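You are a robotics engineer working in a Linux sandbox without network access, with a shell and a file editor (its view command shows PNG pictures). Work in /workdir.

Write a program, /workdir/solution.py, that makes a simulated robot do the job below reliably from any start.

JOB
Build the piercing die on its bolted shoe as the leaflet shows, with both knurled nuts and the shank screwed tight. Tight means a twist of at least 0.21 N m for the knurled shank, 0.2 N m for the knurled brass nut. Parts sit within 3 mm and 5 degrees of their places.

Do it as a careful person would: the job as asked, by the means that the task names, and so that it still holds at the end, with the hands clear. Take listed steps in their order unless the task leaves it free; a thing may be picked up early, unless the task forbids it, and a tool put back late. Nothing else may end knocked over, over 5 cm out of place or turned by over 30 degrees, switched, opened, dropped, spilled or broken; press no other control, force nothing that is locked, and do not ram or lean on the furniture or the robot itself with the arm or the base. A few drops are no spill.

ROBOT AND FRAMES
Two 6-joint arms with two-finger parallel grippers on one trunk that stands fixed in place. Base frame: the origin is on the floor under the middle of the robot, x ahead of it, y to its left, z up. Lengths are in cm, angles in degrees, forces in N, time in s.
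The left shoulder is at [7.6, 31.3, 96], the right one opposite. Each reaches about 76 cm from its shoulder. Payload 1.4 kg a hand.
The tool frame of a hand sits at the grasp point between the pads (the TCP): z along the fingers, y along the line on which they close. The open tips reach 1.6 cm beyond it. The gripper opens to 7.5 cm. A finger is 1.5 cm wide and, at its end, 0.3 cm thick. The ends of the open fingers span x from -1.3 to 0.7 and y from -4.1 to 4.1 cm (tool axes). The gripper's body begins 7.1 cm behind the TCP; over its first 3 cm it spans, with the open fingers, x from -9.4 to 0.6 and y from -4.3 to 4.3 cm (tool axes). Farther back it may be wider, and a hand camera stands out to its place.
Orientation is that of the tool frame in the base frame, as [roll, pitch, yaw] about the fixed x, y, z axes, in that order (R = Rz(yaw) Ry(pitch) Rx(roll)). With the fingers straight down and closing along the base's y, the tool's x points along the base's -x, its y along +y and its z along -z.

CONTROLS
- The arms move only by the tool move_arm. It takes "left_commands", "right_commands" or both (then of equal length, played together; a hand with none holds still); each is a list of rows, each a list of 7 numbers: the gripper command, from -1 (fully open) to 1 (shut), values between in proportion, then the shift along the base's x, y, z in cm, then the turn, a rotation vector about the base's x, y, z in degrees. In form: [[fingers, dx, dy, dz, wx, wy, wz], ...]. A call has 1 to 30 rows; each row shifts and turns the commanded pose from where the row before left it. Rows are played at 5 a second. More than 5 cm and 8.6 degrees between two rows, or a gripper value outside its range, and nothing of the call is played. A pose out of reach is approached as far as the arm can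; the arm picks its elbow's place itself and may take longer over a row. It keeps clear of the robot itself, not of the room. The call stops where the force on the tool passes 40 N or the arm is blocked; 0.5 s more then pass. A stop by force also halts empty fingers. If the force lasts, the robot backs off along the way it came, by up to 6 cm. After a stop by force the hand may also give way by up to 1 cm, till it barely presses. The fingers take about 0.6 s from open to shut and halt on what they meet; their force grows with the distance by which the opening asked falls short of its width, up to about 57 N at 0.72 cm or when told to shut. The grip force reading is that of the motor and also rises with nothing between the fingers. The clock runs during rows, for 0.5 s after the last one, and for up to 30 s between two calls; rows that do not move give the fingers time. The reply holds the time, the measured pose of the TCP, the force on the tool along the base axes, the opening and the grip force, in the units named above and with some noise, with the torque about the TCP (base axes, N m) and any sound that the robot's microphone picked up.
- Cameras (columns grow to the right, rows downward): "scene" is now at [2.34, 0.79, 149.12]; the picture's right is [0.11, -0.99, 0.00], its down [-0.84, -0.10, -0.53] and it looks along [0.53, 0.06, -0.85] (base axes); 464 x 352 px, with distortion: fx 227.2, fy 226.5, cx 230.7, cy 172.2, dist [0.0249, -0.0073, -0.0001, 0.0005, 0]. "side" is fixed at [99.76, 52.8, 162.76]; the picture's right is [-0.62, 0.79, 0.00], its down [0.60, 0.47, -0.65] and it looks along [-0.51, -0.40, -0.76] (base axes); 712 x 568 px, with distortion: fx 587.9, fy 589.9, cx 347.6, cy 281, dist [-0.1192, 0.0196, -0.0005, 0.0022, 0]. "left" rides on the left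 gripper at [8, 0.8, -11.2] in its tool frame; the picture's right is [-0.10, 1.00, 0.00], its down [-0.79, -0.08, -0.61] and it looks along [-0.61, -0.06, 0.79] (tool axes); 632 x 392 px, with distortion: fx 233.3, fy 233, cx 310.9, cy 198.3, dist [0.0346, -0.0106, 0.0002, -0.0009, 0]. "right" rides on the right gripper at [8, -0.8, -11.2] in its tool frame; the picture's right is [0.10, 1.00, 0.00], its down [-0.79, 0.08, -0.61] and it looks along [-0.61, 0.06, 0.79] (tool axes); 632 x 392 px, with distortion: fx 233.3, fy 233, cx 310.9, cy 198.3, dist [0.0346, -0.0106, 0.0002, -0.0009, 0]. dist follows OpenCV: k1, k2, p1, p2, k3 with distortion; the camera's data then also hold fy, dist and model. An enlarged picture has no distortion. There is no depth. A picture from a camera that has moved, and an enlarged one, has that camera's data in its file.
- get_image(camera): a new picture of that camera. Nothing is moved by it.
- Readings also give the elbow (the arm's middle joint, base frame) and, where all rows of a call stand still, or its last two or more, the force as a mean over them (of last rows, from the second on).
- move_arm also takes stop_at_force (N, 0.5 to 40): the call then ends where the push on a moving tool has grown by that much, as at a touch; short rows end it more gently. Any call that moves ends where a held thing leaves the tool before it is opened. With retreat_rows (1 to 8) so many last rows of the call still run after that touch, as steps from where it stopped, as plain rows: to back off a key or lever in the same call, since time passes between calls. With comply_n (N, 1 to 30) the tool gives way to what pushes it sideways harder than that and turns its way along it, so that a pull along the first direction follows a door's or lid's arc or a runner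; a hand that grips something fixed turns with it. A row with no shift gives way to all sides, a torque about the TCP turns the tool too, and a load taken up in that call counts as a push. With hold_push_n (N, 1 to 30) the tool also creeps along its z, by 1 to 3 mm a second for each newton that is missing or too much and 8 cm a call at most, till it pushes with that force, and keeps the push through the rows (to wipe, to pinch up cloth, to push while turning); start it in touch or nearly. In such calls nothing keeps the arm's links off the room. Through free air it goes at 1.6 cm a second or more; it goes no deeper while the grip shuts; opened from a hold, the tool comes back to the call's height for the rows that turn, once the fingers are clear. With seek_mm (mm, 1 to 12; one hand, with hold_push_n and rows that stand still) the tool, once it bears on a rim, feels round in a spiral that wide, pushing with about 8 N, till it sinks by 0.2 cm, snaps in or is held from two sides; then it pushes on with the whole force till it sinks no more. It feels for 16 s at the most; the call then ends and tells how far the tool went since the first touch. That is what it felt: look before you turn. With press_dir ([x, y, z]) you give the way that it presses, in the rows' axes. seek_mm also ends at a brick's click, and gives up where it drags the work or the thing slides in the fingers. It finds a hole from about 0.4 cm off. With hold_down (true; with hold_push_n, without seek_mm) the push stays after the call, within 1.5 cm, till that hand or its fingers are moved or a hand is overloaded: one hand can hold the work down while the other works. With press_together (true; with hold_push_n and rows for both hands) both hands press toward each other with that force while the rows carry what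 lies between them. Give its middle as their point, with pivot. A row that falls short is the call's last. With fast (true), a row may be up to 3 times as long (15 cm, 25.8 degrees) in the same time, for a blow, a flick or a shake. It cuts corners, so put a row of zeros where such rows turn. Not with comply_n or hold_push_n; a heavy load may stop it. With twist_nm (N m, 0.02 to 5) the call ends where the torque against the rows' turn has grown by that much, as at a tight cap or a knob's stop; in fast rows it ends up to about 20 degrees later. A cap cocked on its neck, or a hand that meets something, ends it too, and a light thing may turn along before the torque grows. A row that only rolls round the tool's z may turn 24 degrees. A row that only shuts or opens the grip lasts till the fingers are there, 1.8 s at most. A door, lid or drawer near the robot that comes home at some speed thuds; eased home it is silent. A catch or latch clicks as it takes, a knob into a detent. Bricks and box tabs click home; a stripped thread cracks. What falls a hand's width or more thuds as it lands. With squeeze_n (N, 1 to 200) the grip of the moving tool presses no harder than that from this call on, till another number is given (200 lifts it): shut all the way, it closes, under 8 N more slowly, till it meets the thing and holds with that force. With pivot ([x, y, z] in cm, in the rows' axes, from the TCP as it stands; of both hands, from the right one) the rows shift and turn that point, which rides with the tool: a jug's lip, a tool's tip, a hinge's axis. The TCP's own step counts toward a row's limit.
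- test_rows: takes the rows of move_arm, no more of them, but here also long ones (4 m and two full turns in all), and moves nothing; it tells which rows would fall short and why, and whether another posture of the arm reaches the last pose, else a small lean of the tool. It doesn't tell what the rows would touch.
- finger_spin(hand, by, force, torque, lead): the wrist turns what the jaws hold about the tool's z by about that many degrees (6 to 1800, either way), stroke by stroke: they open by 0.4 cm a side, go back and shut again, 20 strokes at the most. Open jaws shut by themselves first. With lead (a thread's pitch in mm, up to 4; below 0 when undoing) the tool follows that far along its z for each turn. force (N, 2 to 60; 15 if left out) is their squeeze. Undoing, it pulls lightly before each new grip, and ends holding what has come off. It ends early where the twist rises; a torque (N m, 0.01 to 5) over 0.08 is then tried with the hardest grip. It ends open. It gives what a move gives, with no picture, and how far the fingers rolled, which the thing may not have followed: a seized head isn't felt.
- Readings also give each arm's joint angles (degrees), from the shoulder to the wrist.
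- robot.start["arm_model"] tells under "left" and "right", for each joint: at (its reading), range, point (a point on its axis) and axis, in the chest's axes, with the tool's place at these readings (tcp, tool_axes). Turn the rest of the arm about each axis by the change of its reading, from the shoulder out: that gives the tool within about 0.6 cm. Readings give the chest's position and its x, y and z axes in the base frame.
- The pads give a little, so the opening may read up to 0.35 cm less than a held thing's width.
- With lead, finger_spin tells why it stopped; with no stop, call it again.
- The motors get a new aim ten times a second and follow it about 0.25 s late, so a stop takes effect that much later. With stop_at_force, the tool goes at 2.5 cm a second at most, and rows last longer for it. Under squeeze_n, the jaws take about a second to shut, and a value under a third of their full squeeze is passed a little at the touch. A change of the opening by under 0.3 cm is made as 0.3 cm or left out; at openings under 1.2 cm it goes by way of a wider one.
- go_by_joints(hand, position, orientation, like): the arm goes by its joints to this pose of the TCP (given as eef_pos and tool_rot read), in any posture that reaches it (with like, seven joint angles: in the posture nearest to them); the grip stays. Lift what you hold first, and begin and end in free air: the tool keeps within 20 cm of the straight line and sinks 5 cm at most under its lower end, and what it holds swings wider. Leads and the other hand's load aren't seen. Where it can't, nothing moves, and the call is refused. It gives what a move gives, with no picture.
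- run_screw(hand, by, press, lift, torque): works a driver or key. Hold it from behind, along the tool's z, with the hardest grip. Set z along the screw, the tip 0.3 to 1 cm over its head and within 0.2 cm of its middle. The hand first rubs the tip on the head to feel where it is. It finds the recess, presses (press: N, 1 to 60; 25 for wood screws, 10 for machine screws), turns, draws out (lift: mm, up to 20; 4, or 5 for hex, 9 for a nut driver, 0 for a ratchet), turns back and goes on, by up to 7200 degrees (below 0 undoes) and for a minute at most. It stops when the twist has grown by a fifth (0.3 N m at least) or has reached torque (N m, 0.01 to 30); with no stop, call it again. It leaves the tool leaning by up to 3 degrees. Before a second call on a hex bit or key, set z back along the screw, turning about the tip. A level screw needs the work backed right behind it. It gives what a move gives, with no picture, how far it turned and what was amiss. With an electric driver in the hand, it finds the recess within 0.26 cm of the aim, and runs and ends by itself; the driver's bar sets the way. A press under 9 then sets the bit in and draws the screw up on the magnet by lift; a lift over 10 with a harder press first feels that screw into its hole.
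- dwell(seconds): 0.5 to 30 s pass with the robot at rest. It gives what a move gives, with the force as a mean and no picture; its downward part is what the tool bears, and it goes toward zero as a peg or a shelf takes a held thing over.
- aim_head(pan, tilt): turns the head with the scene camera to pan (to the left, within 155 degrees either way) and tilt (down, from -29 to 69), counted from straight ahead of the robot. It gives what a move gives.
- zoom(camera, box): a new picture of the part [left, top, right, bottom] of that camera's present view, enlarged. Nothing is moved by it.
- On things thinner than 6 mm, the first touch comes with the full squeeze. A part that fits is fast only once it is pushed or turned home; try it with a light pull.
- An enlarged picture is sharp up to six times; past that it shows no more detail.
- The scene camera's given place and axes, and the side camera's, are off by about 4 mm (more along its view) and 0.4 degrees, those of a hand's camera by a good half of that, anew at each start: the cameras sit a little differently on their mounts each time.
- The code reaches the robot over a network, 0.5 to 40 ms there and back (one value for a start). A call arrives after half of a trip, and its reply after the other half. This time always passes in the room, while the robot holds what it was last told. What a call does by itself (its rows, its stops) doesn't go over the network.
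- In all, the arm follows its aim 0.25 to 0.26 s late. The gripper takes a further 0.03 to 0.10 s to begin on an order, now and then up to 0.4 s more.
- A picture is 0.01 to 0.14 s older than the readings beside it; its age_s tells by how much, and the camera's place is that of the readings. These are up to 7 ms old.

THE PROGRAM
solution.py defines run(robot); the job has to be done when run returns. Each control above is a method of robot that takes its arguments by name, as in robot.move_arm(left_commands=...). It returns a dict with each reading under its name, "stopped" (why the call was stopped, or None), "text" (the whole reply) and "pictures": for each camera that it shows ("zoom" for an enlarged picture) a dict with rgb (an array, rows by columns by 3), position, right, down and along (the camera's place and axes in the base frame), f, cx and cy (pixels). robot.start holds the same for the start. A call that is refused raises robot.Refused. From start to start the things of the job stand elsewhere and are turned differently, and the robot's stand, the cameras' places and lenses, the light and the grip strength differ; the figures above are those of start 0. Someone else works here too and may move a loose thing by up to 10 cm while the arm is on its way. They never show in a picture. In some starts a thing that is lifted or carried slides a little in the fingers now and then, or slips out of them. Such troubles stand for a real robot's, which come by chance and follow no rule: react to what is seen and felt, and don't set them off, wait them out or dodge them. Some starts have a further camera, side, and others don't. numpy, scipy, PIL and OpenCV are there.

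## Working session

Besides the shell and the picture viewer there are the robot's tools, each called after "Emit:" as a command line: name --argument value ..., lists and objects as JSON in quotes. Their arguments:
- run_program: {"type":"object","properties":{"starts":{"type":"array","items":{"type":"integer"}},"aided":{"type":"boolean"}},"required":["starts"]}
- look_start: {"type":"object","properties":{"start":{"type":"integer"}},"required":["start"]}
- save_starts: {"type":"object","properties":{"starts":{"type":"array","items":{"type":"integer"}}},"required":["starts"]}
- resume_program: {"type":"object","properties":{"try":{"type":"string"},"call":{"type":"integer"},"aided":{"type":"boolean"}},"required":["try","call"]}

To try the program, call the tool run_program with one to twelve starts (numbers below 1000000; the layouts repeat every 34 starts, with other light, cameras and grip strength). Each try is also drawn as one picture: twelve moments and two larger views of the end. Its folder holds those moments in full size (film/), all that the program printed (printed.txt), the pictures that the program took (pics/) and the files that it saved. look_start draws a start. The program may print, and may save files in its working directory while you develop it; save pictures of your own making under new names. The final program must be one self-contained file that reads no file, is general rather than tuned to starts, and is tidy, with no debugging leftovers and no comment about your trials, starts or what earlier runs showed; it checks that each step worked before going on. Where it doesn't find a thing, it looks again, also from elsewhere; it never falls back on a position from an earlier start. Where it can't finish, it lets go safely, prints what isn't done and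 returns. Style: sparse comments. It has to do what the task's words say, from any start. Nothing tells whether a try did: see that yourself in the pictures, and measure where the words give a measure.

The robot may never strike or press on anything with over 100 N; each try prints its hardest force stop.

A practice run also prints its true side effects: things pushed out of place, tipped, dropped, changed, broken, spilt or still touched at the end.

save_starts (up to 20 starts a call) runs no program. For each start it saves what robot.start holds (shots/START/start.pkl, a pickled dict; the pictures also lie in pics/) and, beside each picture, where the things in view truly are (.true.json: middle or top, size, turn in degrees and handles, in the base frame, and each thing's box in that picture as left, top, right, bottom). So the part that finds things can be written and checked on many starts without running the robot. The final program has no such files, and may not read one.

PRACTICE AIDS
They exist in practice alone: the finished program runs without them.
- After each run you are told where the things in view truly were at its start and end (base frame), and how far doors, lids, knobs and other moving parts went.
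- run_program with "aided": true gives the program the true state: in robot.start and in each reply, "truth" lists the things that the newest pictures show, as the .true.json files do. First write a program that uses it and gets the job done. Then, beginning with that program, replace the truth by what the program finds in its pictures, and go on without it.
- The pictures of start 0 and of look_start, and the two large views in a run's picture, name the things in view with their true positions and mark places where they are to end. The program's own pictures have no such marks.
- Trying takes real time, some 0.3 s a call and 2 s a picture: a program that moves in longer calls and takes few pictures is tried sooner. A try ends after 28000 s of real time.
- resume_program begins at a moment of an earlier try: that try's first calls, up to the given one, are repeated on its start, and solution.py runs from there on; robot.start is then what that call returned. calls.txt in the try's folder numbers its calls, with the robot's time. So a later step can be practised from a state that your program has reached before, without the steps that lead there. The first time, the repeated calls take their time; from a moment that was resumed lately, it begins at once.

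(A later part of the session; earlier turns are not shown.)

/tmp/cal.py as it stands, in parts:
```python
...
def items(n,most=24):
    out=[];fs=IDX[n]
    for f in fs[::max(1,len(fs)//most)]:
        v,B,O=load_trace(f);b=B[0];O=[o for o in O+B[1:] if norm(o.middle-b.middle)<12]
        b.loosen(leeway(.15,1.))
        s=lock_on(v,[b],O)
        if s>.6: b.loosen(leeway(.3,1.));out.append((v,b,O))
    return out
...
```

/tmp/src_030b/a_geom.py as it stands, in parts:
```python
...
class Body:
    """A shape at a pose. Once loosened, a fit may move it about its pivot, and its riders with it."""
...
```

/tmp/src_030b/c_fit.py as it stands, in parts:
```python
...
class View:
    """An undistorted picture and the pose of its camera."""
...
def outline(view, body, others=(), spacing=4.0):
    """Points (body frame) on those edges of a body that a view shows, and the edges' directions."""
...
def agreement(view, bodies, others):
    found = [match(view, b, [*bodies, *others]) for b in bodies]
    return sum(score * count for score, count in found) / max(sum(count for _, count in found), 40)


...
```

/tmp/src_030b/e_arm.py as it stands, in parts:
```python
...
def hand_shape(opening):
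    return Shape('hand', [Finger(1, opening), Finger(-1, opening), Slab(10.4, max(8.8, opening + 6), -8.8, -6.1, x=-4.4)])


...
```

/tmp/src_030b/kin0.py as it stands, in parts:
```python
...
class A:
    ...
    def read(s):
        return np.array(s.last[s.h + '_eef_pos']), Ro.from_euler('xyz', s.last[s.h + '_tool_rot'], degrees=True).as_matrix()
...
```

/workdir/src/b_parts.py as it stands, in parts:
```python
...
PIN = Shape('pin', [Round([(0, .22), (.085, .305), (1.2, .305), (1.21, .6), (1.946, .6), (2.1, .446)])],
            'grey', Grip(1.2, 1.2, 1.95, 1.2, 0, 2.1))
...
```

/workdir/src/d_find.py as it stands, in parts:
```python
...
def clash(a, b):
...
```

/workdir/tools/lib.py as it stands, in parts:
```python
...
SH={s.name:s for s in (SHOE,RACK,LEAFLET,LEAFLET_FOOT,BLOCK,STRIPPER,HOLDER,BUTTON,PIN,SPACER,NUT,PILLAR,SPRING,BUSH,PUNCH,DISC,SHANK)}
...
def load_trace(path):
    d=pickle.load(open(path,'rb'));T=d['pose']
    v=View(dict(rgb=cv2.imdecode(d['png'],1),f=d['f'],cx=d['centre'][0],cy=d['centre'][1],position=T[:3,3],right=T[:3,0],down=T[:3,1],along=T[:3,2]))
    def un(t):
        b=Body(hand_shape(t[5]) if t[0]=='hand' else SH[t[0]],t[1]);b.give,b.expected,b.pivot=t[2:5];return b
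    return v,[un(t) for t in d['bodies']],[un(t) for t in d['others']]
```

```bash
cd /workdir; cat tools/lib.py tools/ed.py; cat src/dev_main.py; cat src/x_far.py src/x_try.py; grep -n "def hand" -A16 src/e_arm.py; grep -n "def hides" -B2 -A22 src/a_geom.py; grep -n "def hand_shape" -A22 src/*.py; ls runs/031_start29/tr | tr '\n' ' '
```

```text
import sys,time;sys.path.insert(0,'/workdir/tools')
from common import *
for _f in sorted(glob.glob('/workdir/src/[a-w]_*.py')): exec(compile(open(_f).read(),_f,'exec'))
def overlay(view,bodies,others=(),sc=1,labels=None):
    im=cv2.resize(view.rgb,None,fx=sc,fy=sc,interpolation=cv2.INTER_CUBIC) if sc!=1 else view.rgb.copy()
    for k,b in enumerate(bodies):
        P,_=outline(view,b,list(bodies)+list(others),3)
        for u,v in (view.project(apply(b.pose,P))+.5)*sc-.5 if len(P) else []:
            im[int(round(v)),int(round(u))]=(255,0,255) if b.give is not None else (0,255,255)
        if labels: cv2.putText(im,labels[k],tuple(int(x) for x in view.project(b.middle)*sc+(12,-12)),0,.45,(255,255,255))
    return im
SH={s.name:s for s in (SHOE,RACK,LEAFLET,LEAFLET_FOOT,BLOCK,STRIPPER,HOLDER,BUTTON,PIN,SPACER,NUT,PILLAR,SPRING,BUSH,PUNCH,DISC,SHANK)}
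def calib(items,make,D,names,reaches=(6,4,3,2,2,1.5,1.5),rest=None):
    """items: (view, body(loosened), others); make(D)->solids"""
    for reach in reaches:
        S=Shape('x',make(D));n=len(names);H=np.zeros((n,n));g=np.zeros(n)
        for v,b,oth in items:
            b.shape=S;refine([v],[b],oth,(reach,reach))
            step=2.5*norm(b.middle-v.eye)/v.f*1.00037
            eye=apply(inv(b.pose),v.eye)
            def pts(S): return [np.vstack(x) for x in zip(*[e for s in S for e in s.edges(eye,step)])]
            P,Dd=pts(S.solids);W=apply(b.pose,P)
            keep=~np.any([crosses(s,P,eye,-.015) for s in S.solids],0)&v.inside(v.project(W))
            for o in oth: keep&=~o.hides(W,v.eye,.1 if o.name=='hand' else -.015)
            uv,nn=drawn(v,b,P,Dd);miss,w=v.nearest_edges(uv,nn,reach);w=w*keep/(1+(miss/max(.5,reach/3))**2)/3
            J=[]
            for k in range(6):
                d=np.zeros(6);d[k]=1e-3
                J.append(((v.project(apply(nudged(b.pose,d,apply(b.pose,b.pivot)),P))-uv)*nn).sum(1)/1e-3)
            for nm in names:
                d=dict(D);d[nm]+=1e-6;P2=pts(make(d))[0]
                J.append(((v.project(apply(b.pose,P2))-uv)*nn).sum(1)/1e-6 if P2.shape==P.shape else 0*miss)
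            J=np.array(J).T;pr=np.linalg.inv(b.give);A=J.T@(J*w[:,None]);A[:6,:6]+=pr;r=J.T@(w*miss);r[:6]-=pr@offset(b)
            K=np.linalg.solve(A[:6,:6],A[:6,6:]);H+=A[6:,6:]-A[6:,:6]@K;g+=r[6:]-K.T@r[:6]
        d=np.linalg.solve(H+np.eye(n)*20,g)
        for nm,x in zip(names,d): D[nm]=float(D[nm]+x)
    sd=np.sqrt(np.diag(np.linalg.inv(H+np.eye(n))))
    print(len(items),' '.join('%s=%.3f(%.3f)'%(nm,D[nm],s) for nm,s in zip(names,sd)))
def nudge_to(v,b,others,reach,blur=1.5):
    P,Dd=outline(v,b,others,2.5)
    if len(P)<12: return 0
    uv,n=drawn(v,b,P,Dd);s,at=peak(slide(v.edges,uv,n,reach,blur))
    c=b.middle;b.pose=shifted(b.pose,v.on_level(v.project(c)+at-reach,c[2])-c);return s
def note(*a): print(*a)
def trace(*a): pass
def load_trace(path):
    d=pickle.load(open(path,'rb'));T=d['pose']
    v=View(dict(rgb=cv2.imdecode(d['png'],1),f=d['f'],cx=d['centre'][0],cy=d['centre'][1],position=T[:3,3],right=T[:3,0],down=T[:3,1],along=T[:3,2]))
    def un(t):
        b=Body(hand_shape(t[5]) if t[0]=='hand' else SH[t[0]],t[1]);b.give,b.expected,b.pivot=t[2:5];return b
    return v,[un(t) for t in d['bodies']],[un(t) for t in d['others']]
def sub(path,*pairs):
    path='/workdir/src/'+path;s=open(path).read()
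    for a,b in pairs:
        assert s.count(a)==1,(path,a,s.count(a));s=s.replace(a,b)
    open(path,'w').write(s)
def between(path,a,b,new):
    path='/workdir/src/'+path;s=open(path).read();assert s.count(a)==1,(a,s.count(a));i=s.index(a);j=s.index(b,i+1) if b else len(s)
    open(path,'w').write(s[:i]+new+s[j:])


import os, sys, pickle, time, traceback
sys.stdout = open('log.txt', 'w', buffering=1)
np.set_printoptions(precision=2, suppress=True, linewidth=200)
DEV = dict(calls=0, t=0.0, n=0, pics=0)
SH = {s.name: s for s in (SHOE, RACK, LEAFLET, LEAFLET_FOOT, BLOCK, STRIPPER, HOLDER, BUTTON, PIN, SPACER, NUT, PILLAR, SPRING, BUSH, PUNCH, DISC, SHANK)}
os.makedirs('tr', exist_ok=True)
START = int(os.getcwd().split('start')[-1].split('_')[0])


def note(*a):
    print('%d %.0f' % (DEV['calls'], DEV['t']), *a)


def trace(tag, view, bodies, *others):
    im = view.rgb.copy()
    for b in bodies:
        P, _ = outline(view, b, [*bodies, *others], 5)
        for u, v in view.project(apply(b.pose, P)) if len(P) else []:
            im[int(round(v)), int(round(u))] = (255, 0, 255)
    name = 'tr/%04d_%s' % (DEV['calls'], tag)
    while os.path.exists(name + '.jpg'): name += '_'
    cv2.imwrite(name + '.jpg', im[..., ::-1], [cv2.IMWRITE_JPEG_QUALITY, 92])
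    pack = lambda b: (b.name, b.pose, b.give, b.expected, b.pivot, b.shape.solids[0].half * 2 if b.name == 'hand' else 0)
    pickle.dump(dict(png=cv2.imencode('.webp', view.rgb, [cv2.IMWRITE_WEBP_QUALITY, 97])[1], f=view.f, centre=view.centre, pose=view.pose,
                     bodies=[pack(b) for b in bodies], others=[pack(b) for b in others]), open(name + '.pkl', 'wb'))


class Counted:
    Refused = None

    def __init__(self, robot):
        self.robot, self.start, self.Refused = robot, robot.start, robot.Refused

    def __getattr__(self, name):
        def call(**kw):
            t0 = time.time()
            r = getattr(self.robot, name)(**kw)
            DEV.setdefault('real', {}).setdefault(name, []).append(time.time() - t0)
            DEV['calls'] += 1
            DEV['t'] = r.get('t', DEV['t'])
            if 't' in r:
                pickle.dump((name, kw, {k: v for k, v in r.items() if k not in ('pictures', 'arm_model')}), open('moves.pkl', 'ab'))
                DEV['last'] = {k: v for k, v in r.items() if k != 'pictures'}
            if r.get('stopped') or 'out of reach' in r.get('text', '') or 'sound' in r.get('text', '').lower() or 'hear' in r.get('text', '').lower():
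                note('   >>', name, r.get('stopped'), '|', ' / '.join(l for l in r['text'].split('\n') if not l.startswith(('left_', 'right_', 'chest', 'head', 't:')))[:500])
            return r
        return call


def checkpoint(job):
    import io
    class P(pickle.Pickler):
        def persistent_id(self, o):
            if isinstance(o, Shape) and o.name in SH: return ('shape', o.name)
            if isinstance(o, Seat): return ('seat', SEATS.index(o))
            if isinstance(o, Counted): return ('robot', '')
            if isinstance(o, type) and globals().get(o.__name__) is o and o.__module__ == Job.__module__: return ('class', o.__name__)
    os.makedirs('state', exist_ok=True)
    P(open('state/%d.pkl' % DEV['calls'], 'wb')).dump((job, dict(DEV)))
    note('checkpoint', {k: (len(v), round(sum(v))) for k, v in DEV.get('real', {}).items()}, 'cpu %.0f' % time.process_time())


def resumed(robot):
    if robot.start['t'] < .01:
        return None
    class U(pickle.Unpickler):
        def persistent_load(self, p):
            return {'shape': SH.get, 'seat': lambda k: SEATS[k], 'robot': lambda k: robot, 'class': globals().get}[p[0]](p[1])
    job, dev = U(open(open('/workdir/resume.txt').read().strip(), 'rb')).load()
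    DEV.update(dev)
    for arm in job.arms:
        note('resumed', robot.start['t'], dev['t'], robot.start.get(arm.name + '_eef_pos'), dev['last'][arm.name + '_eef_pos'])
    return job


def run(robot):
    robot = Counted(robot)
    try:
        job = Job(robot)
        job.prepare()

        def fetch():
            if SHANK in job.missing():
                job.look_around(SHANK, job.mishap)
            for _ in range(10):
                body, carry = job.choose(SEATS[-1])
                note('SHANK at', body.middle, body.axis, carry and carry.cost)
                if not carry or haunting(job.ghosts, body) == 2:
                    job.shove(body)
                elif job.take(body, carry):
                    return job.put_away(carry.arm)
            raise Trouble('not fetched')
        if START % 34 == 27:
            job.persist(fetch)
        else:
            for seat in SEATS[:4]:
                if seat.shape is PIN and START == 97:
                    job.loose = [b for b in job.loose if b.shape is not PIN]
                    job.survey()
                job.persist(partial(job.fit, seat))
        job.free_hands()
        note('fetched')
    except Exception:
        traceback.print_exc(file=sys.stdout)


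PATIENCE = 420


_run = run
PATIENCE = 1900


def run(robot):
    robot = Counted(robot)
    job = resumed(robot)
    if not job:
        return _run(robot)
    try:
        job.build()
        job.free_hands()
    except Exception:
        traceback.print_exc(file=sys.stdout)
71:def hand_shape(opening):
72-    return Shape('hand', [Finger(1, opening), Finger(-1, opening), Slab(10.4, max(8.8, opening + 6), -8.8, -6.1, x=-4.4)])
73-
74-
75-class Arm:
76-    """One arm, with estimates of its joints' play, of how its readings err, and of the pose of what it holds."""
77-
78-    def __init__(self, robot, name):
79-        self.robot, self.name, self.side = robot, name, 1 if name == 'left' else -1
80-        self.home = np.array([82. * self.side, 0, 100, 80, 0, 0])
81-        # The error: offsets of the six joints, a shift of the base, and a shift and turn that hold only nearby.
82-        self.error = np.zeros(15)
83-        self.nearby = leeway(.35, .45)
84-        self.doubt = block_diag(np.eye(6) * 1.5 ** 2, np.diag([1, 1, .1]), self.nearby)
85-        self.held = self.in_hand = self.q = self.command = self.lag = None
86-        self.fingers, self.load, self.gears, self.strays = -1.0, 0.0, np.zeros(6), 0
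87-        # A joint comes to rest at its command plus its bias and sag, short by its play.
--
145:    def hand(self, *views):
146-        """The hand as a body that a fit may move, and with it its views and what it holds."""
147-        H = self.error_map()
148-        hand = Body(hand_shape(self.opening), self.pose, [*views, *filter(None, [self.held])])
149-        return hand.loosen(H @ self.doubt @ H.T + leeway(.05, .1), np.zeros(3))
150-
151-    def learn(self, hand):
152-        gain = self.doubt @ self.error_map().T @ np.linalg.inv(hand.give)
153-        self.error += gain @ offset(hand)
154-        self.doubt -= gain @ (hand.give - hand.spread) @ gain.T
155-        self.error[9:] += difference(self.pose, hand.pose)
156-        self.bring_along()
157-
158-    def picture(self, points, margin):
159-        """An enlarged view that takes in some points and a margin (cm) around them."""
160-        points = apply(inv(self.pose), points)
161-        uv, pad = self.lens.project(points), margin * self.lens.f / norm(points - self.lens.eye)[:, None]
297-        return P[seen], D[seen]
298-
299:    def hides(self, P, eye, margin):
300-        way = unit(P - eye)
301-        near = norm(np.cross(self.middle - eye, way)) < self.shape.radius + .2
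302-        if near.any():
303-            back = inv(self.pose)
304-            P, eye = apply(back, P[near]), apply(back, eye)
305-            near[near] = np.any([crosses(s, P, eye, margin) for s in self.shape.solids], 0)
306-        return near
src/e_arm.py:71:def hand_shape(opening):
src/e_arm.py-72-    return Shape('hand', [Finger(1, opening), Finger(-1, opening), Slab(10.4, max(8.8, opening + 6), -8.8, -6.1, x=-4.4)])
src/e_arm.py-73-
src/e_arm.py-74-
src/e_arm.py-75-class Arm:
src/e_arm.py-76-    """One arm, with estimates of its joints' play, of how its readings err, and of the pose of what it holds."""
src/e_arm.py-77-
src/e_arm.py-78-    def __init__(self, robot, name):
src/e_arm.py-79-        self.robot, self.name, self.side = robot, name, 1 if name == 'left' else -1
src/e_arm.py-80-        self.home = np.array([82. * self.side, 0, 100, 80, 0, 0])
src/e_arm.py-81-        # The error: offsets of the six joints, a shift of the base, and a shift and turn that hold only nearby.
src/e_arm.py-82-        self.error = np.zeros(15)
src/e_arm.py-83-        self.nearby = leeway(.35, .45)
src/e_arm.py-84-        self.doubt = block_diag(np.eye(6) * 1.5 ** 2, np.diag([1, 1, .1]), self.nearby)
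src/e_arm.py-85-        self.held = self.in_hand = self.q = self.command = self.lag = None
src/e_arm.py-86-        self.fingers, self.load, self.gears, self.strays = -1.0, 0.0, np.zeros(6), 0
src/e_arm.py-87-        # A joint comes to rest at its command plus its bias and sag, short by its play.
src/e_arm.py-88-        # The doubt is about the commanded pose (a shift, and a turn in the tool's axes), the bias and the play.
src/e_arm.py-89-        self.bias, self.play = np.zeros(6), PLAY.copy()
src/e_arm.py-90-        self.joint_doubt = block_diag(leeway(.1, .3), np.eye(6) * BIAS ** 2, np.diag(.15 * PLAY) ** 2)
src/e_arm.py-91-        self.read(robot.start)
src/e_arm.py-92-        self.lens = View(robot.start['pictures'][name])
src/e_arm.py-93-        self.lens.pose = self.mount = inv(forward(self.side, self.motors)) @ self.lens.pose
0023_survey.jpg 0023_survey.pkl 0044_survey.jpg 0044_survey.pkl 0046_assembly.jpg 0046_assembly.pkl 0048_assembly.jpg 0048_assembly.pkl 0050_assembly.jpg 0050_assembly.pkl 0053_assembly.jpg 0053_assembly.pkl 0055_assembly.jpg 0055_assembly.pkl 0057_assembly.jpg 0057_assembly.pkl 0060_look.jpg 0060_look.pkl 0062_look.jpg 0062_look.pkl 0071_seat.jpg 0071_seat.pkl 0073_seat.jpg 0073_seat.pkl 0082_check.jpg 0082_check.pkl 0085_look.jpg 0085_look.pkl 0087_look.jpg 0087_look.pkl 0096_seat.jpg 0096_seat.pkl 0096_seat_.jpg 0096_seat_.pkl 0099_seat.jpg 0099_seat.pkl 0099_seat_.jpg 0099_seat_.pkl 0105_seat.jpg 0105_seat.pkl 0105_seat_.jpg 0105_seat_.pkl 0108_seat.jpg 0108_seat.pkl 0108_seat_.jpg 0108_seat_.pkl 0112_seat.jpg 0112_seat.pkl 0112_seat_.jpg 0112_seat_.pkl 0116_seat.jpg 0116_seat.pkl 0116_seat_.jpg 0116_seat_.pkl 0119_seat.jpg 0119_seat.pkl 0119_seat_.jpg 0119_seat_.pkl 0126_seat.jpg 0126_seat.pkl 0126_seat_.jpg 0126_seat_.pkl 0132_seat.jpg 0132_seat.pkl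 0132_seat_.jpg 0132_seat_.pkl 0137_seat.jpg 0137_seat.pkl 0137_seat_.jpg 0137_seat_.pkl 0139_check.jpg 0139_check.pkl 0142_look.jpg 0142_look.pkl 0144_look.jpg 0144_look.pkl 0155_seat.jpg 0155_seat.pkl 0155_seat_.jpg 0155_seat_.pkl 0158_seat.jpg 0158_seat.pkl 0158_seat_.jpg 0158_seat_.pkl 0163_seat.jpg 0163_seat.pkl 0163_seat_.jpg 0163_seat_.pkl 0166_seat.jpg 0166_seat.pkl 0166_seat_.jpg 0166_seat_.pkl 0173_seat.jpg 0173_seat.pkl 0173_seat_.jpg 0173_seat_.pkl 0176_seat.jpg 0176_seat.pkl 0176_seat_.jpg 0176_seat_.pkl 0180_check.jpg 0180_check.pkl 0183_look.jpg 0183_look.pkl 0184_look.jpg 0184_look.pkl 0184_look_.jpg 0184_look_.pkl 0184_look__.jpg 0184_look__.pkl 0184_look___.jpg 0184_look___.pkl 0184_look____.jpg 0184_look____.pkl 0184_look_____.jpg 0184_look_____.pkl 0184_look______.jpg 0184_look______.pkl 0184_look_______.jpg 0184_look_______.pkl 0205_survey.jpg 0205_survey.pkl 0207_around.jpg 0207_around.pkl 0209_look.jpg 0209_look.pkl 0210_look.jpg 0210_look.pkl 0210_look_.jpg 0210_look_.pkl 0210_look__.jpg 0210_look__.pkl 0210_look___.jpg 0210_look___.pkl 0210_look____.jpg 0210_look____.pkl 0210_look_____.jpg 0210_look_____.pkl 0210_look______.jpg 0210_look______.pkl 0210_look_______.jpg 0210_look_______.pkl 0213_look.jpg 0213_look.pkl 0214_look.jpg 0214_look.pkl 0214_look_.jpg 0214_look_.pkl 0214_look__.jpg 0214_look__.pkl 0214_look___.jpg 0214_look___.pkl 0214_look____.jpg 0214_look____.pkl 0214_look_____.jpg 0214_look_____.pkl 0214_look______.jpg 0214_look______.pkl 0214_look_______.jpg 0214_look_______.pkl 0216_look.jpg 0216_look.pkl 0217_look.jpg 0217_look.pkl 0217_look_.jpg 0217_look_.pkl 0217_look__.jpg 0217_look__.pkl 0217_look___.jpg 0217_look___.pkl 0217_look____.jpg 0217_look____.pkl 0217_look_____.jpg 0217_look_____.pkl 0217_look______.jpg 0217_look______.pkl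 0217_look_______.jpg 0217_look_______.pkl 0237_survey.jpg 0237_survey.pkl 0239_around.jpg 0239_around.pkl 0241_look.jpg 0241_look.pkl 0242_look.jpg 0242_look.pkl 0242_look_.jpg 0242_look_.pkl 0242_look__.jpg 0242_look__.pkl 0242_look___.jpg 0242_look___.pkl 0242_look____.jpg 0242_look____.pkl 0242_look_____.jpg 0242_look_____.pkl 0242_look______.jpg 0242_look______.pkl 0242_look_______.jpg 0242_look_______.pkl 0244_look.jpg 0244_look.pkl 0245_look.jpg 0245_look.pkl 0245_look_.jpg 0245_look_.pkl 0245_look__.jpg 0245_look__.pkl 0245_look___.jpg 0245_look___.pkl 0245_look____.jpg 0245_look____.pkl 0245_look_____.jpg 0245_look_____.pkl 0245_look______.jpg 0245_look______.pkl 0245_look_______.jpg 0245_look_______.pkl 0248_look.jpg 0248_look.pkl 0249_look.jpg 0249_look.pkl 0249_look_.jpg 0249_look_.pkl 0249_look__.jpg 0249_look__.pkl 0249_look___.jpg 0249_look___.pkl 0249_look____.jpg 0249_look____.pkl 0249_look_____.jpg 0249_look_____.pkl 0249_look______.jpg 0249_look______.pkl 0249_look_______.jpg 0249_look_______.pkl 0251_look.jpg 0251_look.pkl 0253_look.jpg 0253_look.pkl 0268_look.jpg 0268_look.pkl 0269_look.jpg 0269_look.pkl 0269_look_.jpg 0269_look_.pkl 0269_look__.jpg 0269_look__.pkl 0269_look___.jpg 0269_look___.pkl 0269_look____.jpg 0269_look____.pkl 0269_look_____.jpg 0269_look_____.pkl 0269_look______.jpg 0269_look______.pkl 0269_look_______.jpg 0269_look_______.pkl 0271_look.jpg 0271_look.pkl 0285_look.jpg 0285_look.pkl 0287_look.jpg 0287_look.pkl 0293_seat.jpg 0293_seat.pkl 0293_seat_.jpg 0293_seat_.pkl 0296_seat.jpg 0296_seat.pkl 0296_seat_.jpg 0296_seat_.pkl 0302_seat.jpg 0302_seat.pkl 0302_seat_.jpg 0302_seat_.pkl 0306_seat.jpg 0306_seat.pkl 0306_seat_.jpg 0306_seat_.pkl 0310_check.jpg 0310_check.pkl 
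```

```bash
cd /workdir; cat > /tmp/share.py <<'E'
exec(open('/workdir/tools/lib.py').read())
import re,collections
out=collections.defaultdict(list)
for run in sorted(glob.glob('runs/027_start*'))+sorted(glob.glob('runs/022_start*'))[:2]+['runs/031_start29']:
    for p in sorted(glob.glob(run+'/tr/*_look.pkl')):
        if os.path.exists(p.replace('.pkl','_.pkl')): continue
        d=pickle.load(open(p,'rb'));T=d['pose']
        im=cv2.imdecode(d['png'],1)
        v=View.__new__(View);v.f=d['f'];v.centre=d['centre'];v.pose=T;v.size=np.array(im.shape[1::-1])
        un=lambda t:Body(hand_shape(t[5]) if t[0]=='hand' else SH[t[0]],t[1])
        b=un(d['bodies'][0]);oth=[un(t) for t in d['others']]
        a=len(outline(v,b,oth)[0]);c=len(outline(v,b)[0]);e=len(outline(v,b,oth[1:])[0])
        out[b.name].append((a/max(c,1),e/max(c,1),p))
for k,x in out.items():
    x.sort();print(k,len(x),[('%.2f/%.2f'%y[:2]) for y in x[:5]],x[0][2])
E
time python3 /tmp/share.py
```

```text
block 20 ['1.00/1.00', '1.00/1.00', '1.00/1.00', '1.00/1.00', '1.00/1.00'] runs/022_start104/tr/0039_look.pkl
button 51 ['0.00/0.00', '0.94/0.94', '1.00/1.00', '1.00/1.00', '1.00/1.00'] runs/027_start21/tr/0113_look.pkl
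pin 39 ['0.81/0.81', '0.83/0.83', '0.84/0.84', '0.88/0.88', '1.00/1.00'] runs/031_start29/tr/0244_look.pkl
spacer 40 ['0.77/1.00', '0.94/1.00', '1.00/1.00', '1.00/1.00', '1.00/1.00'] runs/022_start104/tr/0383_look.pkl
stripper 16 ['1.00/1.00', '1.00/1.00', '1.00/1.00', '1.00/1.00', '1.00/1.00'] runs/022_start104/tr/0453_look.pkl
nut 42 ['0.00/0.00', '0.01/0.01', '0.01/0.01', '0.24/0.24', '0.25/0.25'] runs/022_start108/tr/0519_look.pkl
pillar 38 ['0.41/0.41', '0.73/0.73', '0.81/0.81', '0.81/0.81', '0.81/0.81'] runs/022_start104/tr/0697_look.pkl
spring 36 ['1.00/1.00', '1.00/1.00', '1.00/1.00', '1.00/1.00', '1.00/1.00'] runs/022_start104/tr/0780_look.pkl
bush 37 ['1.00/1.00', '1.00/1.00', '1.00/1.00', '1.00/1.00', '1.00/1.00'] runs/022_start104/tr/0918_look.pkl
holder 14 ['0.82/1.00', '0.84/1.00', '0.86/1.00', '0.86/1.00', '0.86/1.00'] runs/027_start21/tr/0524_look.pkl
punch 18 ['0.52/0.52', '0.55/0.55', '0.72/0.72', '0.73/0.73', '0.74/0.74'] runs/027_start22/tr/0969_look.pkl
disc 10 ['1.00/1.00', '1.00/1.00', '1.00/1.00', '1.00/1.00', '1.00/1.00'] runs/027_start20/tr/0858_look.pkl
shank 15 ['1.00/1.00', '1.00/1.00', '1.00/1.00', '1.00/1.00', '1.00/1.00'] runs/027_start20/tr/0879_look.pkl
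real	0m6.204s
user	0m5.711s
sys	0m0.339s
```

```bash
cd /workdir; cat > /tmp/share2.py <<'E'
exec(open('/workdir/tools/lib.py').read())
for run in ['runs/031_start29','runs/031_start97']:
    for p in sorted(glob.glob(run+'/tr/*_look*.pkl')):
        v,(b,),oth=load_trace(p)
        if b.shape is not PIN: continue
        a=len(outline(v,b,oth)[0]);c=len(outline(v,b)[0])
        s=agreement(v,[b],oth)
        if s>.42: print(p[-30:],'%.2f share %.2f'%(s,a/max(c,1)),np.round(b.middle,1),np.round(b.axis,2),'room' if not any(clash(b,o) for o in oth[1:]) else 'CLASH')
E
time python3 /tmp/share2.py; cat src/b_parts.py | sed -n 1,88p
```

```text
_start29/tr/0184_look_____.pkl 0.61 share 0.24 [42.7 -3.1 74.6] [-0.03  1.   -0.  ] CLASH
s/031_start29/tr/0213_look.pkl 0.49 share 0.88 [40.6 12.4 76.4] [-0.89 -0.01 -0.47] CLASH
s/031_start29/tr/0214_look.pkl 0.49 share 0.99 [40.4 12.4 76.5] [-0.88 -0.   -0.47] room
1_start29/tr/0214_look____.pkl 0.52 share 0.19 [40.8 12.3 74.6] [-0.03  1.    0.  ] CLASH
tart29/tr/0214_look_______.pkl 0.52 share 0.70 [40.7 12.4 76.1] [-0.9  -0.   -0.44] CLASH
s/031_start29/tr/0216_look.pkl 0.52 share 0.84 [40.7 12.3 76.3] [-0.9  -0.01 -0.44] CLASH
s/031_start29/tr/0217_look.pkl 0.49 share 0.96 [40.5 12.4 76.4] [-0.9  -0.01 -0.44] room
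_start29/tr/0217_look_____.pkl 0.49 share 0.26 [40.7 12.1 74.6] [-0.03  1.    0.  ] CLASH
tart29/tr/0217_look_______.pkl 0.53 share 0.62 [40.7 12.3 76. ] [-0.9  -0.01 -0.43] CLASH
_start29/tr/0242_look_____.pkl 0.62 share 0.36 [56.9 14.2 74.6] [ 0.45 -0.89 -0.  ] CLASH
start29/tr/0242_look______.pkl 0.54 share 0.29 [56.9 14.2 74.6] [ 0.95  0.32 -0.  ] CLASH
/031_start29/tr/0245_look_.pkl 0.44 share 0.54 [41.2  6.6 76.1] [-1.   -0.09 -0.04] CLASH
/031_start29/tr/0249_look_.pkl 0.50 share 0.87 [42.7 -3.4 75.1] [ 0. -0.  1.] CLASH
tart29/tr/0249_look_______.pkl 0.65 share 1.00 [40.9 -4.1 74.4] [-0.09 -0.96  0.25] room
s/031_start29/tr/0251_look.pkl 0.77 share 1.00 [40.8 -4.  74.5] [-0.08 -0.96  0.26] room
s/031_start29/tr/0253_look.pkl 0.85 share 1.00 [40.8 -4.  74.5] [-0.08 -0.96  0.26] room
s/031_start29/tr/0268_look.pkl 0.53 share 1.00 [ 30.2 -40.4  74.6] [-0.5  -0.86  0.  ] room
s/031_start29/tr/0269_look.pkl 0.47 share 1.00 [ 30.2 -40.6  74.6] [-0.5  -0.87 -0.  ] room
_start29/tr/0269_look_____.pkl 0.48 share 1.00 [ 30.1 -40.2  74.6] [-0.5  -0.87 -0.  ] room
tart29/tr/0269_look_______.pkl 0.48 share 1.00 [ 30.1 -40.2  74.4] [-0.5  -0.86 -0.04] room
s/031_start29/tr/0271_look.pkl 0.65 share 1.00 [ 30.2 -40.6  74.6] [-0.51 -0.86  0.  ] room
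s/031_start29/tr/0285_look.pkl 0.69 share 1.00 [33.3 26.1 75. ] [-0. -0.  1.] room
s/031_start29/tr/0287_look.pkl 0.70 share 1.00 [33.3 26.1 75. ] [ 0. -0.  1.] room
/031_start97/tr/0152_look_.pkl 0.50 share 0.88 [43.4 -3.2 75.1] [0. 0. 1.] CLASH
tart97/tr/0152_look_______.pkl 0.58 share 1.00 [41.6 -3.9 74.4] [-0.08 -0.96  0.25] room
s/031_start97/tr/0154_look.pkl 0.79 share 1.00 [41.5 -3.9 74.4] [-0.08 -0.96  0.25] room
s/031_start97/tr/0156_look.pkl 0.86 share 1.00 [41.5 -3.9 74.4] [-0.08 -0.96  0.26] room
s/031_start97/tr/0171_look.pkl 0.52 share 1.00 [ 30.9 -40.3  74.6] [-0.5  -0.87  0.  ] room
s/031_start97/tr/0172_look.pkl 0.51 share 1.00 [ 31.  -40.5  74.6] [-0.51 -0.86  0.  ] room
1_start97/tr/0172_look____.pkl 0.51 share 1.00 [ 30.6 -40.1  74.6] [-0.51 -0.86  0.  ] room
tart97/tr/0172_look_______.pkl 0.50 share 1.00 [ 30.8 -40.2  74.4] [-0.51 -0.86  0.01] room
s/031_start97/tr/0174_look.pkl 0.66 share 1.00 [ 31.  -40.5  74.6] [-0.51 -0.86  0.  ] room
s/031_start97/tr/0186_look.pkl 0.70 share 1.00 [37.4 -5.  75.1] [-0. -0.  1.] room
s/031_start97/tr/0188_look.pkl 0.76 share 1.00 [37.4 -5.  75.1] [-0.  0.  1.] room


# ---------------------------------------------------------------- the kit

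def tube(radius, height, bore, bevel=0.0, sink=0.0):
    return Round(bevelled(radius, 0, height, bevel), bevelled(bore, 0, height, -sink))


def bevelled(radius, z0, z1, bevel):
    ends = [(z0, radius - bevel), (z0 + abs(bevel), radius), (z1 - abs(bevel), radius), (z1, radius - bevel)]
    return ends if bevel else ends[1:3]


def pairs(*holes):
    return [(side * x, r) for x, r in holes for side in (1, -1)]


def stud(x, radius, z0, z1):
    top = [(z1 - .11, radius), (z1, radius - .11)]
    return Round([(z0, radius)] + top, x=x, rims=top)


# Where a part is held: its width there, the stretch of its axis with that width, and the height of the finger tips;
# and where it is pressed: the opening of the fingers, and the height of the face that their tips bear on.
Grip = namedtuple('Grip', 'width low high tip straddle face')

SHOE = Shape('shoe', [Slab(22, 8.38, 0, 2.39, pairs((8.5, .815)))]
             + [Slab(2.6, 5.95, 0, .85, x=x) for x in (12.3, -12.3)]
             + [stud(x, .39, 2.39, 7.39) for x in (4, -4)]
             + [Round([(.85, .72), (1.4, .72)], x=x, y=y, rims=[(1.4, .62)]) for x in (12.35, -12.35) for y in (1.6, -1.6)], 'grey')
RACK_HOLES = [(-8.6, .91), (-3.6, .91), (.9, .5), (4.9, .5), (8.7, .38)]
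RACK = Shape('rack', [Slab(21.9, 4.8, 0, 2.83, RACK_HOLES)], 'beech')
LEAFLET = Shape('leaflet', [Slab(42, .5, 0, 31)], 'grey')
LEAFLET_FOOT = Shape('foot', [Slab(42.4, 19, 0, 1)], 'grey')

BLOCK = Shape('block', [Slab(10.4, 4.6, 0, 1.6, pairs((4, .435), (1.6, .822)) + [(0, .325)])],
              'grey', Grip(4.6, 0, 1.6, .3, 2.6, 1.6), 5.2)
STRIPPER = Shape('stripper', [Slab(10.4, 4.6, 0, .8, pairs((4, .44), (1.6, .48)))], 'gold', Grip(4.6, 0, .8, .15, 2.6, .8), 2)
HOLDER = Shape('holder', [Slab(21.6, 4.6, 0, 1.4, pairs((8.5, 1.24), (1.6, .425))), stud(0, .5, 1.4, 4.4)],
               'red', Grip(1, 1.4, 4.3, 1.8, 2.6, 1.4), 6)
BUTTON = Shape('button', [tube(.8, 1.6, .433, .104)], 'grey', Grip(1.6, .1, 1.5, .85, 0, 1.6))
PIN = Shape('pin', [Round([(0, .22), (.085, .305), (1.2, .305), (1.21, .6), (1.946, .6), (2.1, .446)])],
            'grey', Grip(1.2, 1.2, 1.95, 1.2, 0, 2.1))
SPACER = Shape('spacer', [tube(1.1, 1, .433, .05, .05)], 'green', Grip(2.2, 0, 1, .2, 1.5, 1))
NUT = Shape('nut', [tube(1.192, 1.2, .432, 0, .083)], 'gold', Grip(2.4, 0, 1.2, .3, 1.6, 1.2))
PILLAR = Shape('pillar', [Round(bevelled(.8, 0, 10.8, .16))], 'grey', Grip(1.6, .15, 10.65, 8.2, 0, 10.8), 1.7)
SPRING = Shape('spring', [tube(1.595, 5.2, .911)], 'blue', Grip(3.2, 0, 5.2, 3, 2.4, 5.2), 1)
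BUSH = Shape('bush', [Round(bevelled(1.7, 0, .8, .05) + [(.81, 1.2), (2.257, 1.2), (2.4, 1.057)], bevelled(.836, 0, 2.4, -.05))],
             'gold', Grip(2.4, .8, 2.25, 1.25, 2.8, .8), .7)
PUNCH = Shape('punch', [Round([(0, .4), (4.49, .4), (4.5, .65), (5.24, .65), (5.3, .59)])], 'grey', Grip(1.3, 4.5, 5.25, 4.35, 0, 5.3))
DISC = Shape('disc', [tube(2.6, .8, .55)], 'grey', Grip(5.2, 0, .8, .15, 2.6, .8), 1.3)
SHANK = Shape('shank', [Round([(0, 1.57), (1.19, 1.57), (1.2, 1.25), (4.2, 1.25), (4.4, 1.05)], [(0, .55), (1.6, .55), (1.61, -2)],
                              rims=[(0, 1.57), (0, .55), (1.19, 1.57), (1.2, 1.25), (4.2, 1.25), (4.4, 1.05)])],
              'grey', Grip(2.5, 1.2, 4.2, 2, 0, 4.4), 1.6)

# Colours as (log red/green, log green/blue) against the table's wood, and how far they may stray.
TINTS = dict(red=(.9, -.13, .45), gold=(.15, .85, .55), green=(-.75, .13, .4), blue=(-.5, -.8, .3),
             grey=(-.2, -.36, .26), beech=(.11, .05, .07), wood=(0, 0, .1))

REVERSIBLE = (BUTTON, SPACER, NUT, PILLAR, SPRING, DISC)
UNSTEADY = (PIN, PILLAR, PUNCH)
THREADED = (NUT, SHANK)
BULKY = (STRIPPER, PILLAR, SPRING, BUSH, HOLDER)
AFLOAT = (PILLAR, BUSH, PUNCH, DISC, SHANK)

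# Where each part goes on the shoe: its x and z there, the part that guides it in, the level at which that begins,
# and how far above its seat the fingers have to let it go.
Seat = namedtuple('Seat', 'shape x z guide entry drop')
SEATS = [Seat(shape, x, *rest) for shape, xs, *rest in (
    (BLOCK, (0,), 2.39, SHOE, 7.39, 0),
    (BUTTON, (-1.6, 1.6), 2.39, BLOCK, 3.99, .9),
    (PIN, (0,), 2.79, BLOCK, 3.99, .2),
    (SPACER, (-4, 4), 3.99, SHOE, 7.39, 0),
    (STRIPPER, (0,), 4.99, SHOE, 7.39, 0),
    (NUT, (-4, 4), 5.79, SHOE, 7.39, .8),
    (PILLAR, (-8.5, 8.5), .4, SHOE, 2.39, 0),
    (SPRING, (-8.5, 8.5), 2.39, PILLAR, 11.2, 0),
    (BUSH, (-8.5, 8.5), 7.59, PILLAR, 11.2, 0),
    (HOLDER, (0,), 8.39, BUSH, 9.99, 0),
    (PUNCH, (-1.6, 1.6), 5.29, HOLDER, 9.79, .3),
    (DISC, (0,), 10.59, HOLDER, 12.79, 0),
    (SHANK, (0,), 11.39, HOLDER, 12.79, .95)) for x in xs]
HOLDER_SEAT = next(seat for seat in SEATS if seat.shape is HOLDER)

# The upright faces of the holder: the outward way, the point that counts, and the points at which it may be pushed.
Face = namedtuple('Face', 'out mark points')
FACES = [Face(side * Y, 8.5 * end * X, np.outer([9.8, 6], end * X) + 2.3 * side * Y) for end in (1, -1) for side in (1, -1)]
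FACES += [Face(end * X, 0 * X, 10.8 * end * X[None]) for end in (1, -1)]
real	0m5.781s
user	0m5.216s
sys	0m0.709s
```

```bash
cd /workdir; grep -n "lying" src/a_geom.py src/e_arm.py; grep -n "def lying" -B2 -A22 src/a_geom.py; cat /tmp/ov.py; cat /tmp/evalfind.py; grep -v "^ *[0-9]* *[0-9]* *move" runs/031_start29/log.txt | head -60
```

```text
src/a_geom.py:237:    def lying(self):
235-
236-    @cached_property
237:    def lying(self):
238-        """The pose in which a turned part rests on its side, top end toward x."""
239-        corners = self.solids[0].outside - (self.centre[2], 0)
240-        leans = np.radians(np.arange(-25, 25.1, .5))
241-        heights = (np.outer(np.cos(leans), corners[:, 1]) + np.outer(np.sin(leans), corners[:, 0])).max(1)
242-        R = turn(Y * (90 + np.degrees(leans[heights.argmin()])))
243-        return frame(Z * heights.min() - R @ Z * self.centre[2], R)
244-
245-
246-def leeway(shift, turns, R=np.eye(3)):
247-    """Covariance of a pose from its spreads along (cm) and about (degrees) the axes R."""
248-    A = np.kron(np.eye(2), R) * np.maximum(np.r_[shift * np.ones(3), turns * np.ones(3)], 1e-3)
249-    return A @ A.T
250-
251-
252-class Body:
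253-    """A shape at a pose. Once loosened, a fit may move it about its pivot, and its riders with it."""
254-
255-    def __init__(self, shape, pose, riders=()):
256-        self.shape, self.pose, self.riders = shape, pose, riders
257-        self.give = self.expected = self.pivot = self.spread = None
258-
259-    def loosen(self, give, pivot=None):
exec(open('/workdir/tools/lib.py').read())
import json, sys
from PIL import Image
def pic(d,n):
    f=glob.glob(f'{d}/pics/{n:03d}_*.png')[0]; j=json.load(open(f[:-4]+'.json')); j['rgb']=np.array(Image.open(f).convert('RGB')); return j
def overview_of(d,a,b):
    ov=Overview([View(pic(d,n)) for n in range(a,b+1)]); ov.keep_to(ov.table()); return ov
if __name__=='__main__':
    d=sys.argv[1]; a,b=int(sys.argv[2]),int(sys.argv[3])
    ov=overview_of(d,a,b)
    known=ov.leaflet(); known+=find_parts(ov,known,[SHOE,RACK]+[s.shape for s in SEATS])
    for b in known: print(b.name, b.position.round(1), b.axis.round(2))
    pickle.dump(([(b.name,b.pose) for b in known],ov.corners),open('/tmp/known.pkl','wb'))
    im=overlay(ov,known); Image.fromarray(im[:, 300:1950]).save('/workdir/pics/m.png')
    Image.fromarray(ov.rgb[:, 300:1950]).save('/workdir/pics/m2.png')
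__name__='x'
exec(open('/tmp/ov.py').read())
np.set_printoptions(precision=1,suppress=True,linewidth=200)
firsts=pickle.load(open('/tmp/firsts.pkl','rb'))
LOG=[]
def note(*a): LOG.append(a)
for s in sorted(firsts)[int(sys.argv[1])::2]:
    d,a,b=firsts[s]; t=time.time()
    ov=overview_of(d,a,b); LOG.clear()
    known=ov.leaflet(); known+=find_parts(ov,known,[SHOE,RACK]+[x.shape for x in SEATS])
    low=' '.join(l[0].split(None,1)[1] for l in LOG if float(l[0].split()[-1])<.6); n=len(LOG); LOG.clear()
    extra=find_parts(ov,known,[PIN,PIN,BUTTON,BUTTON,PUNCH,SHANK,NUT],True,(),.17)
    print(s,n,ov.corners.min(0)[:2],ov.corners.max(0)[:2],'LOW',low,'| EXTRA',' '.join('%s%s'%(l[0].split(None,1)[1],l[1]) for l in LOG),'%.0fs'%(time.time()-t),flush=True)
    pickle.dump(([(b.name,b.pose) for b in known],ov.corners),open(f'/tmp/known_{s}.pkl','wb'))
2 4 mount [  7.97   0.71 -11.14]
4 7 mount [  8.55  -0.89 -11.54]
23 9   found shoe 0.89 [44.49  9.55 74.  ] [ 0. -0.  1.]
23 9   found rack 0.78 [47.6  39.25 74.  ] [0. 0. 1.]
23 9   found pillar 0.70 [52.06 46.59 74.6 ] [ 0. -0.  1.]
23 9   found punch 0.64 [45.06 35.07 74.6 ] [0.01 0.   1.  ]
23 9   found punch 0.62 [47.14 38.48 74.6 ] [ 0.01 -0.    1.  ]
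23 9   found pillar 0.57 [49.45 42.33 74.6 ] [0. 0. 1.]
23 9   found holder 1.04 [ 32.3  -21.65  74.  ] [0. 0. 1.]
23 9   found stripper 0.95 [28.42 39.52 74.  ] [-0. -0.  1.]
23 9   found block 1.05 [30.91  3.66 74.  ] [-0.  0.  1.]
23 9   found spring 1.05 [ 41.4  -26.84  74.  ] [0. 0. 1.]
23 9   found spring 1.00 [58.22  3.23 74.  ] [0. 0. 1.]
23 9   found disc 0.97 [44.55 -9.29 74.  ] [ 0. -0.  1.]
23 9   found spacer 0.95 [29.26 17.12 74.  ] [ 0. -0.  1.]
23 9   found nut 0.94 [24.25 11.85 74.  ] [-0. -0.  1.]
23 9   found spacer 0.94 [56.91 14.23 74.  ] [0. 0. 1.]
23 9   found nut 0.93 [29.78 -4.39 74.  ] [-0. -0.  1.]
23 9   found bush 0.74 [ 53.47 -31.08  74.  ] [ 0. -0.  1.]
23 9   found bush 0.73 [ 63.93 -13.29  74.  ] [0. 0. 1.]
23 9   found shank 0.66 [ 42.49 -40.21  75.69] [-0.84 -0.53 -0.1 ]
23 9   found button 0.58 [53.91 57.17 74.  ] [0. 0. 1.]
23 9   found button 0.52 [55.48 22.25 74.  ] [ 0. -0.  1.]
44 26   found shoe 0.89 [44.55  9.42 74.  ] [0. 0. 1.]
44 26   found rack 0.78 [47.66 39.12 74.  ] [0. 0. 1.]
44 26   found pillar 0.71 [52.13 46.45 74.6 ] [-0.  0.  1.]
44 26   found punch 0.63 [45.11 34.94 74.6 ] [ 0. -0.  1.]
44 26   found punch 0.62 [47.18 38.37 74.6 ] [ 0.01 -0.    1.  ]
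44 26   found pillar 0.53 [49.53 42.19 74.6 ] [0. 0. 1.]
44 26   found holder 1.05 [ 32.33 -21.78  74.  ] [0. 0. 1.]
44 26   found stripper 0.93 [28.5  39.39 74.  ] [-0.  0.  1.]
44 26   found block 1.04 [30.96  3.53 74.  ] [-0.  0.  1.]
44 26   found spring 1.06 [ 41.47 -26.97  74.  ] [0. 0. 1.]
44 26   found spring 1.01 [58.31  3.09 74.  ] [0. 0. 1.]
44 26   found disc 0.99 [44.62 -9.41 74.  ] [ 0. -0.  1.]
44 26   found nut 0.95 [24.29 11.72 74.  ] [-0. -0.  1.]
44 26   found nut 0.94 [29.8  -4.52 74.  ] [-0.  0.  1.]
44 26   found spacer 0.94 [29.32 17.   74.  ] [ 0. -0.  1.]
44 26   found spacer 0.93 [57.01 14.09 74.  ] [0. 0. 1.]
44 26   found bush 0.76 [ 53.53 -31.23  74.  ] [ 0. -0.  1.]
44 26   found bush 0.74 [ 64.02 -13.44  74.  ] [ 0. -0.  1.]
44 26   found shank 0.67 [ 42.55 -40.33  75.69] [-0.84 -0.54 -0.1 ]
44 26   found button 0.59 [53.96 57.04 74.  ] [0. 0. 1.]
44 26   found button 0.52 [55.57 22.07 74.  ] [0. 0. 1.]
44 26   found pin 0.32 [40.56 -4.43 74.  ] [ 0. -0.  1.]
44 26   leads:
46 46   assembly look left 0.77 hand [-0.29 -1.33  0.07 -0.49 -1.45 -2.28]
48 50   assembly look left 0.85 hand [ 0.15  0.01 -0.1  -0.28 -0.71  0.12]
50 53   assembly look left 0.79 hand [-0.1   0.2  -0.09  0.24 -0.58 -0.24]
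53 65   assembly look right 0.91 hand [-0.57 -1.54 -0.27 -1.15  2.18 -2.73]
55 68   assembly look right 0.83 hand [-0.    0.01 -0.03  0.08 -0.09  0.07]
57 71   assembly look right 0.92 hand [ 0.03 -0.19 -0.15 -0.28 -0.22 -0.05]
57 71 BLOCK 0 left cost 0.2 tilt 0 elbow 105/77 [30.96  3.53 74.  ] [-0.  0.  1.] final
60 83   look block 1.05 body [ 0.07  0.11 -0.    0.    0.02  0.22] hand [-0.03 -0.07  0.01 -0.02 -0.2  -0.  ]
62 84   look block 1.05 body [ 0.01 -0.    0.   -0.01  0.02  0.23] hand [-0.09  0.02 -0.05  0.03 -0.06 -0.02]
67 89   before grip [ 0.04 -0.04  0.06 -0.11 -0.07  0.03]
68 90   gripped 4.59 57.0 [ 0.02 -0.02  0.04 -0.06 -0.01  0.03]
71 96   seat look 0.94 0.82 held [ 0.01  0.1  -0.07  0.12 -0.01 -0.25] hand [-0.1   0.04  0.   -0.06  0.02  0.04]
73 98   seat look 0.95 0.82 held [ 0.    0.   -0.01 -0.05  0.   -0.01] hand [-0.02 -0.08  0.02 -0.13 -0.14 -0.12]
73 98   hover [-0.13 -0.24  0.44 -0.42  0.04 -0.18] 5.3
```

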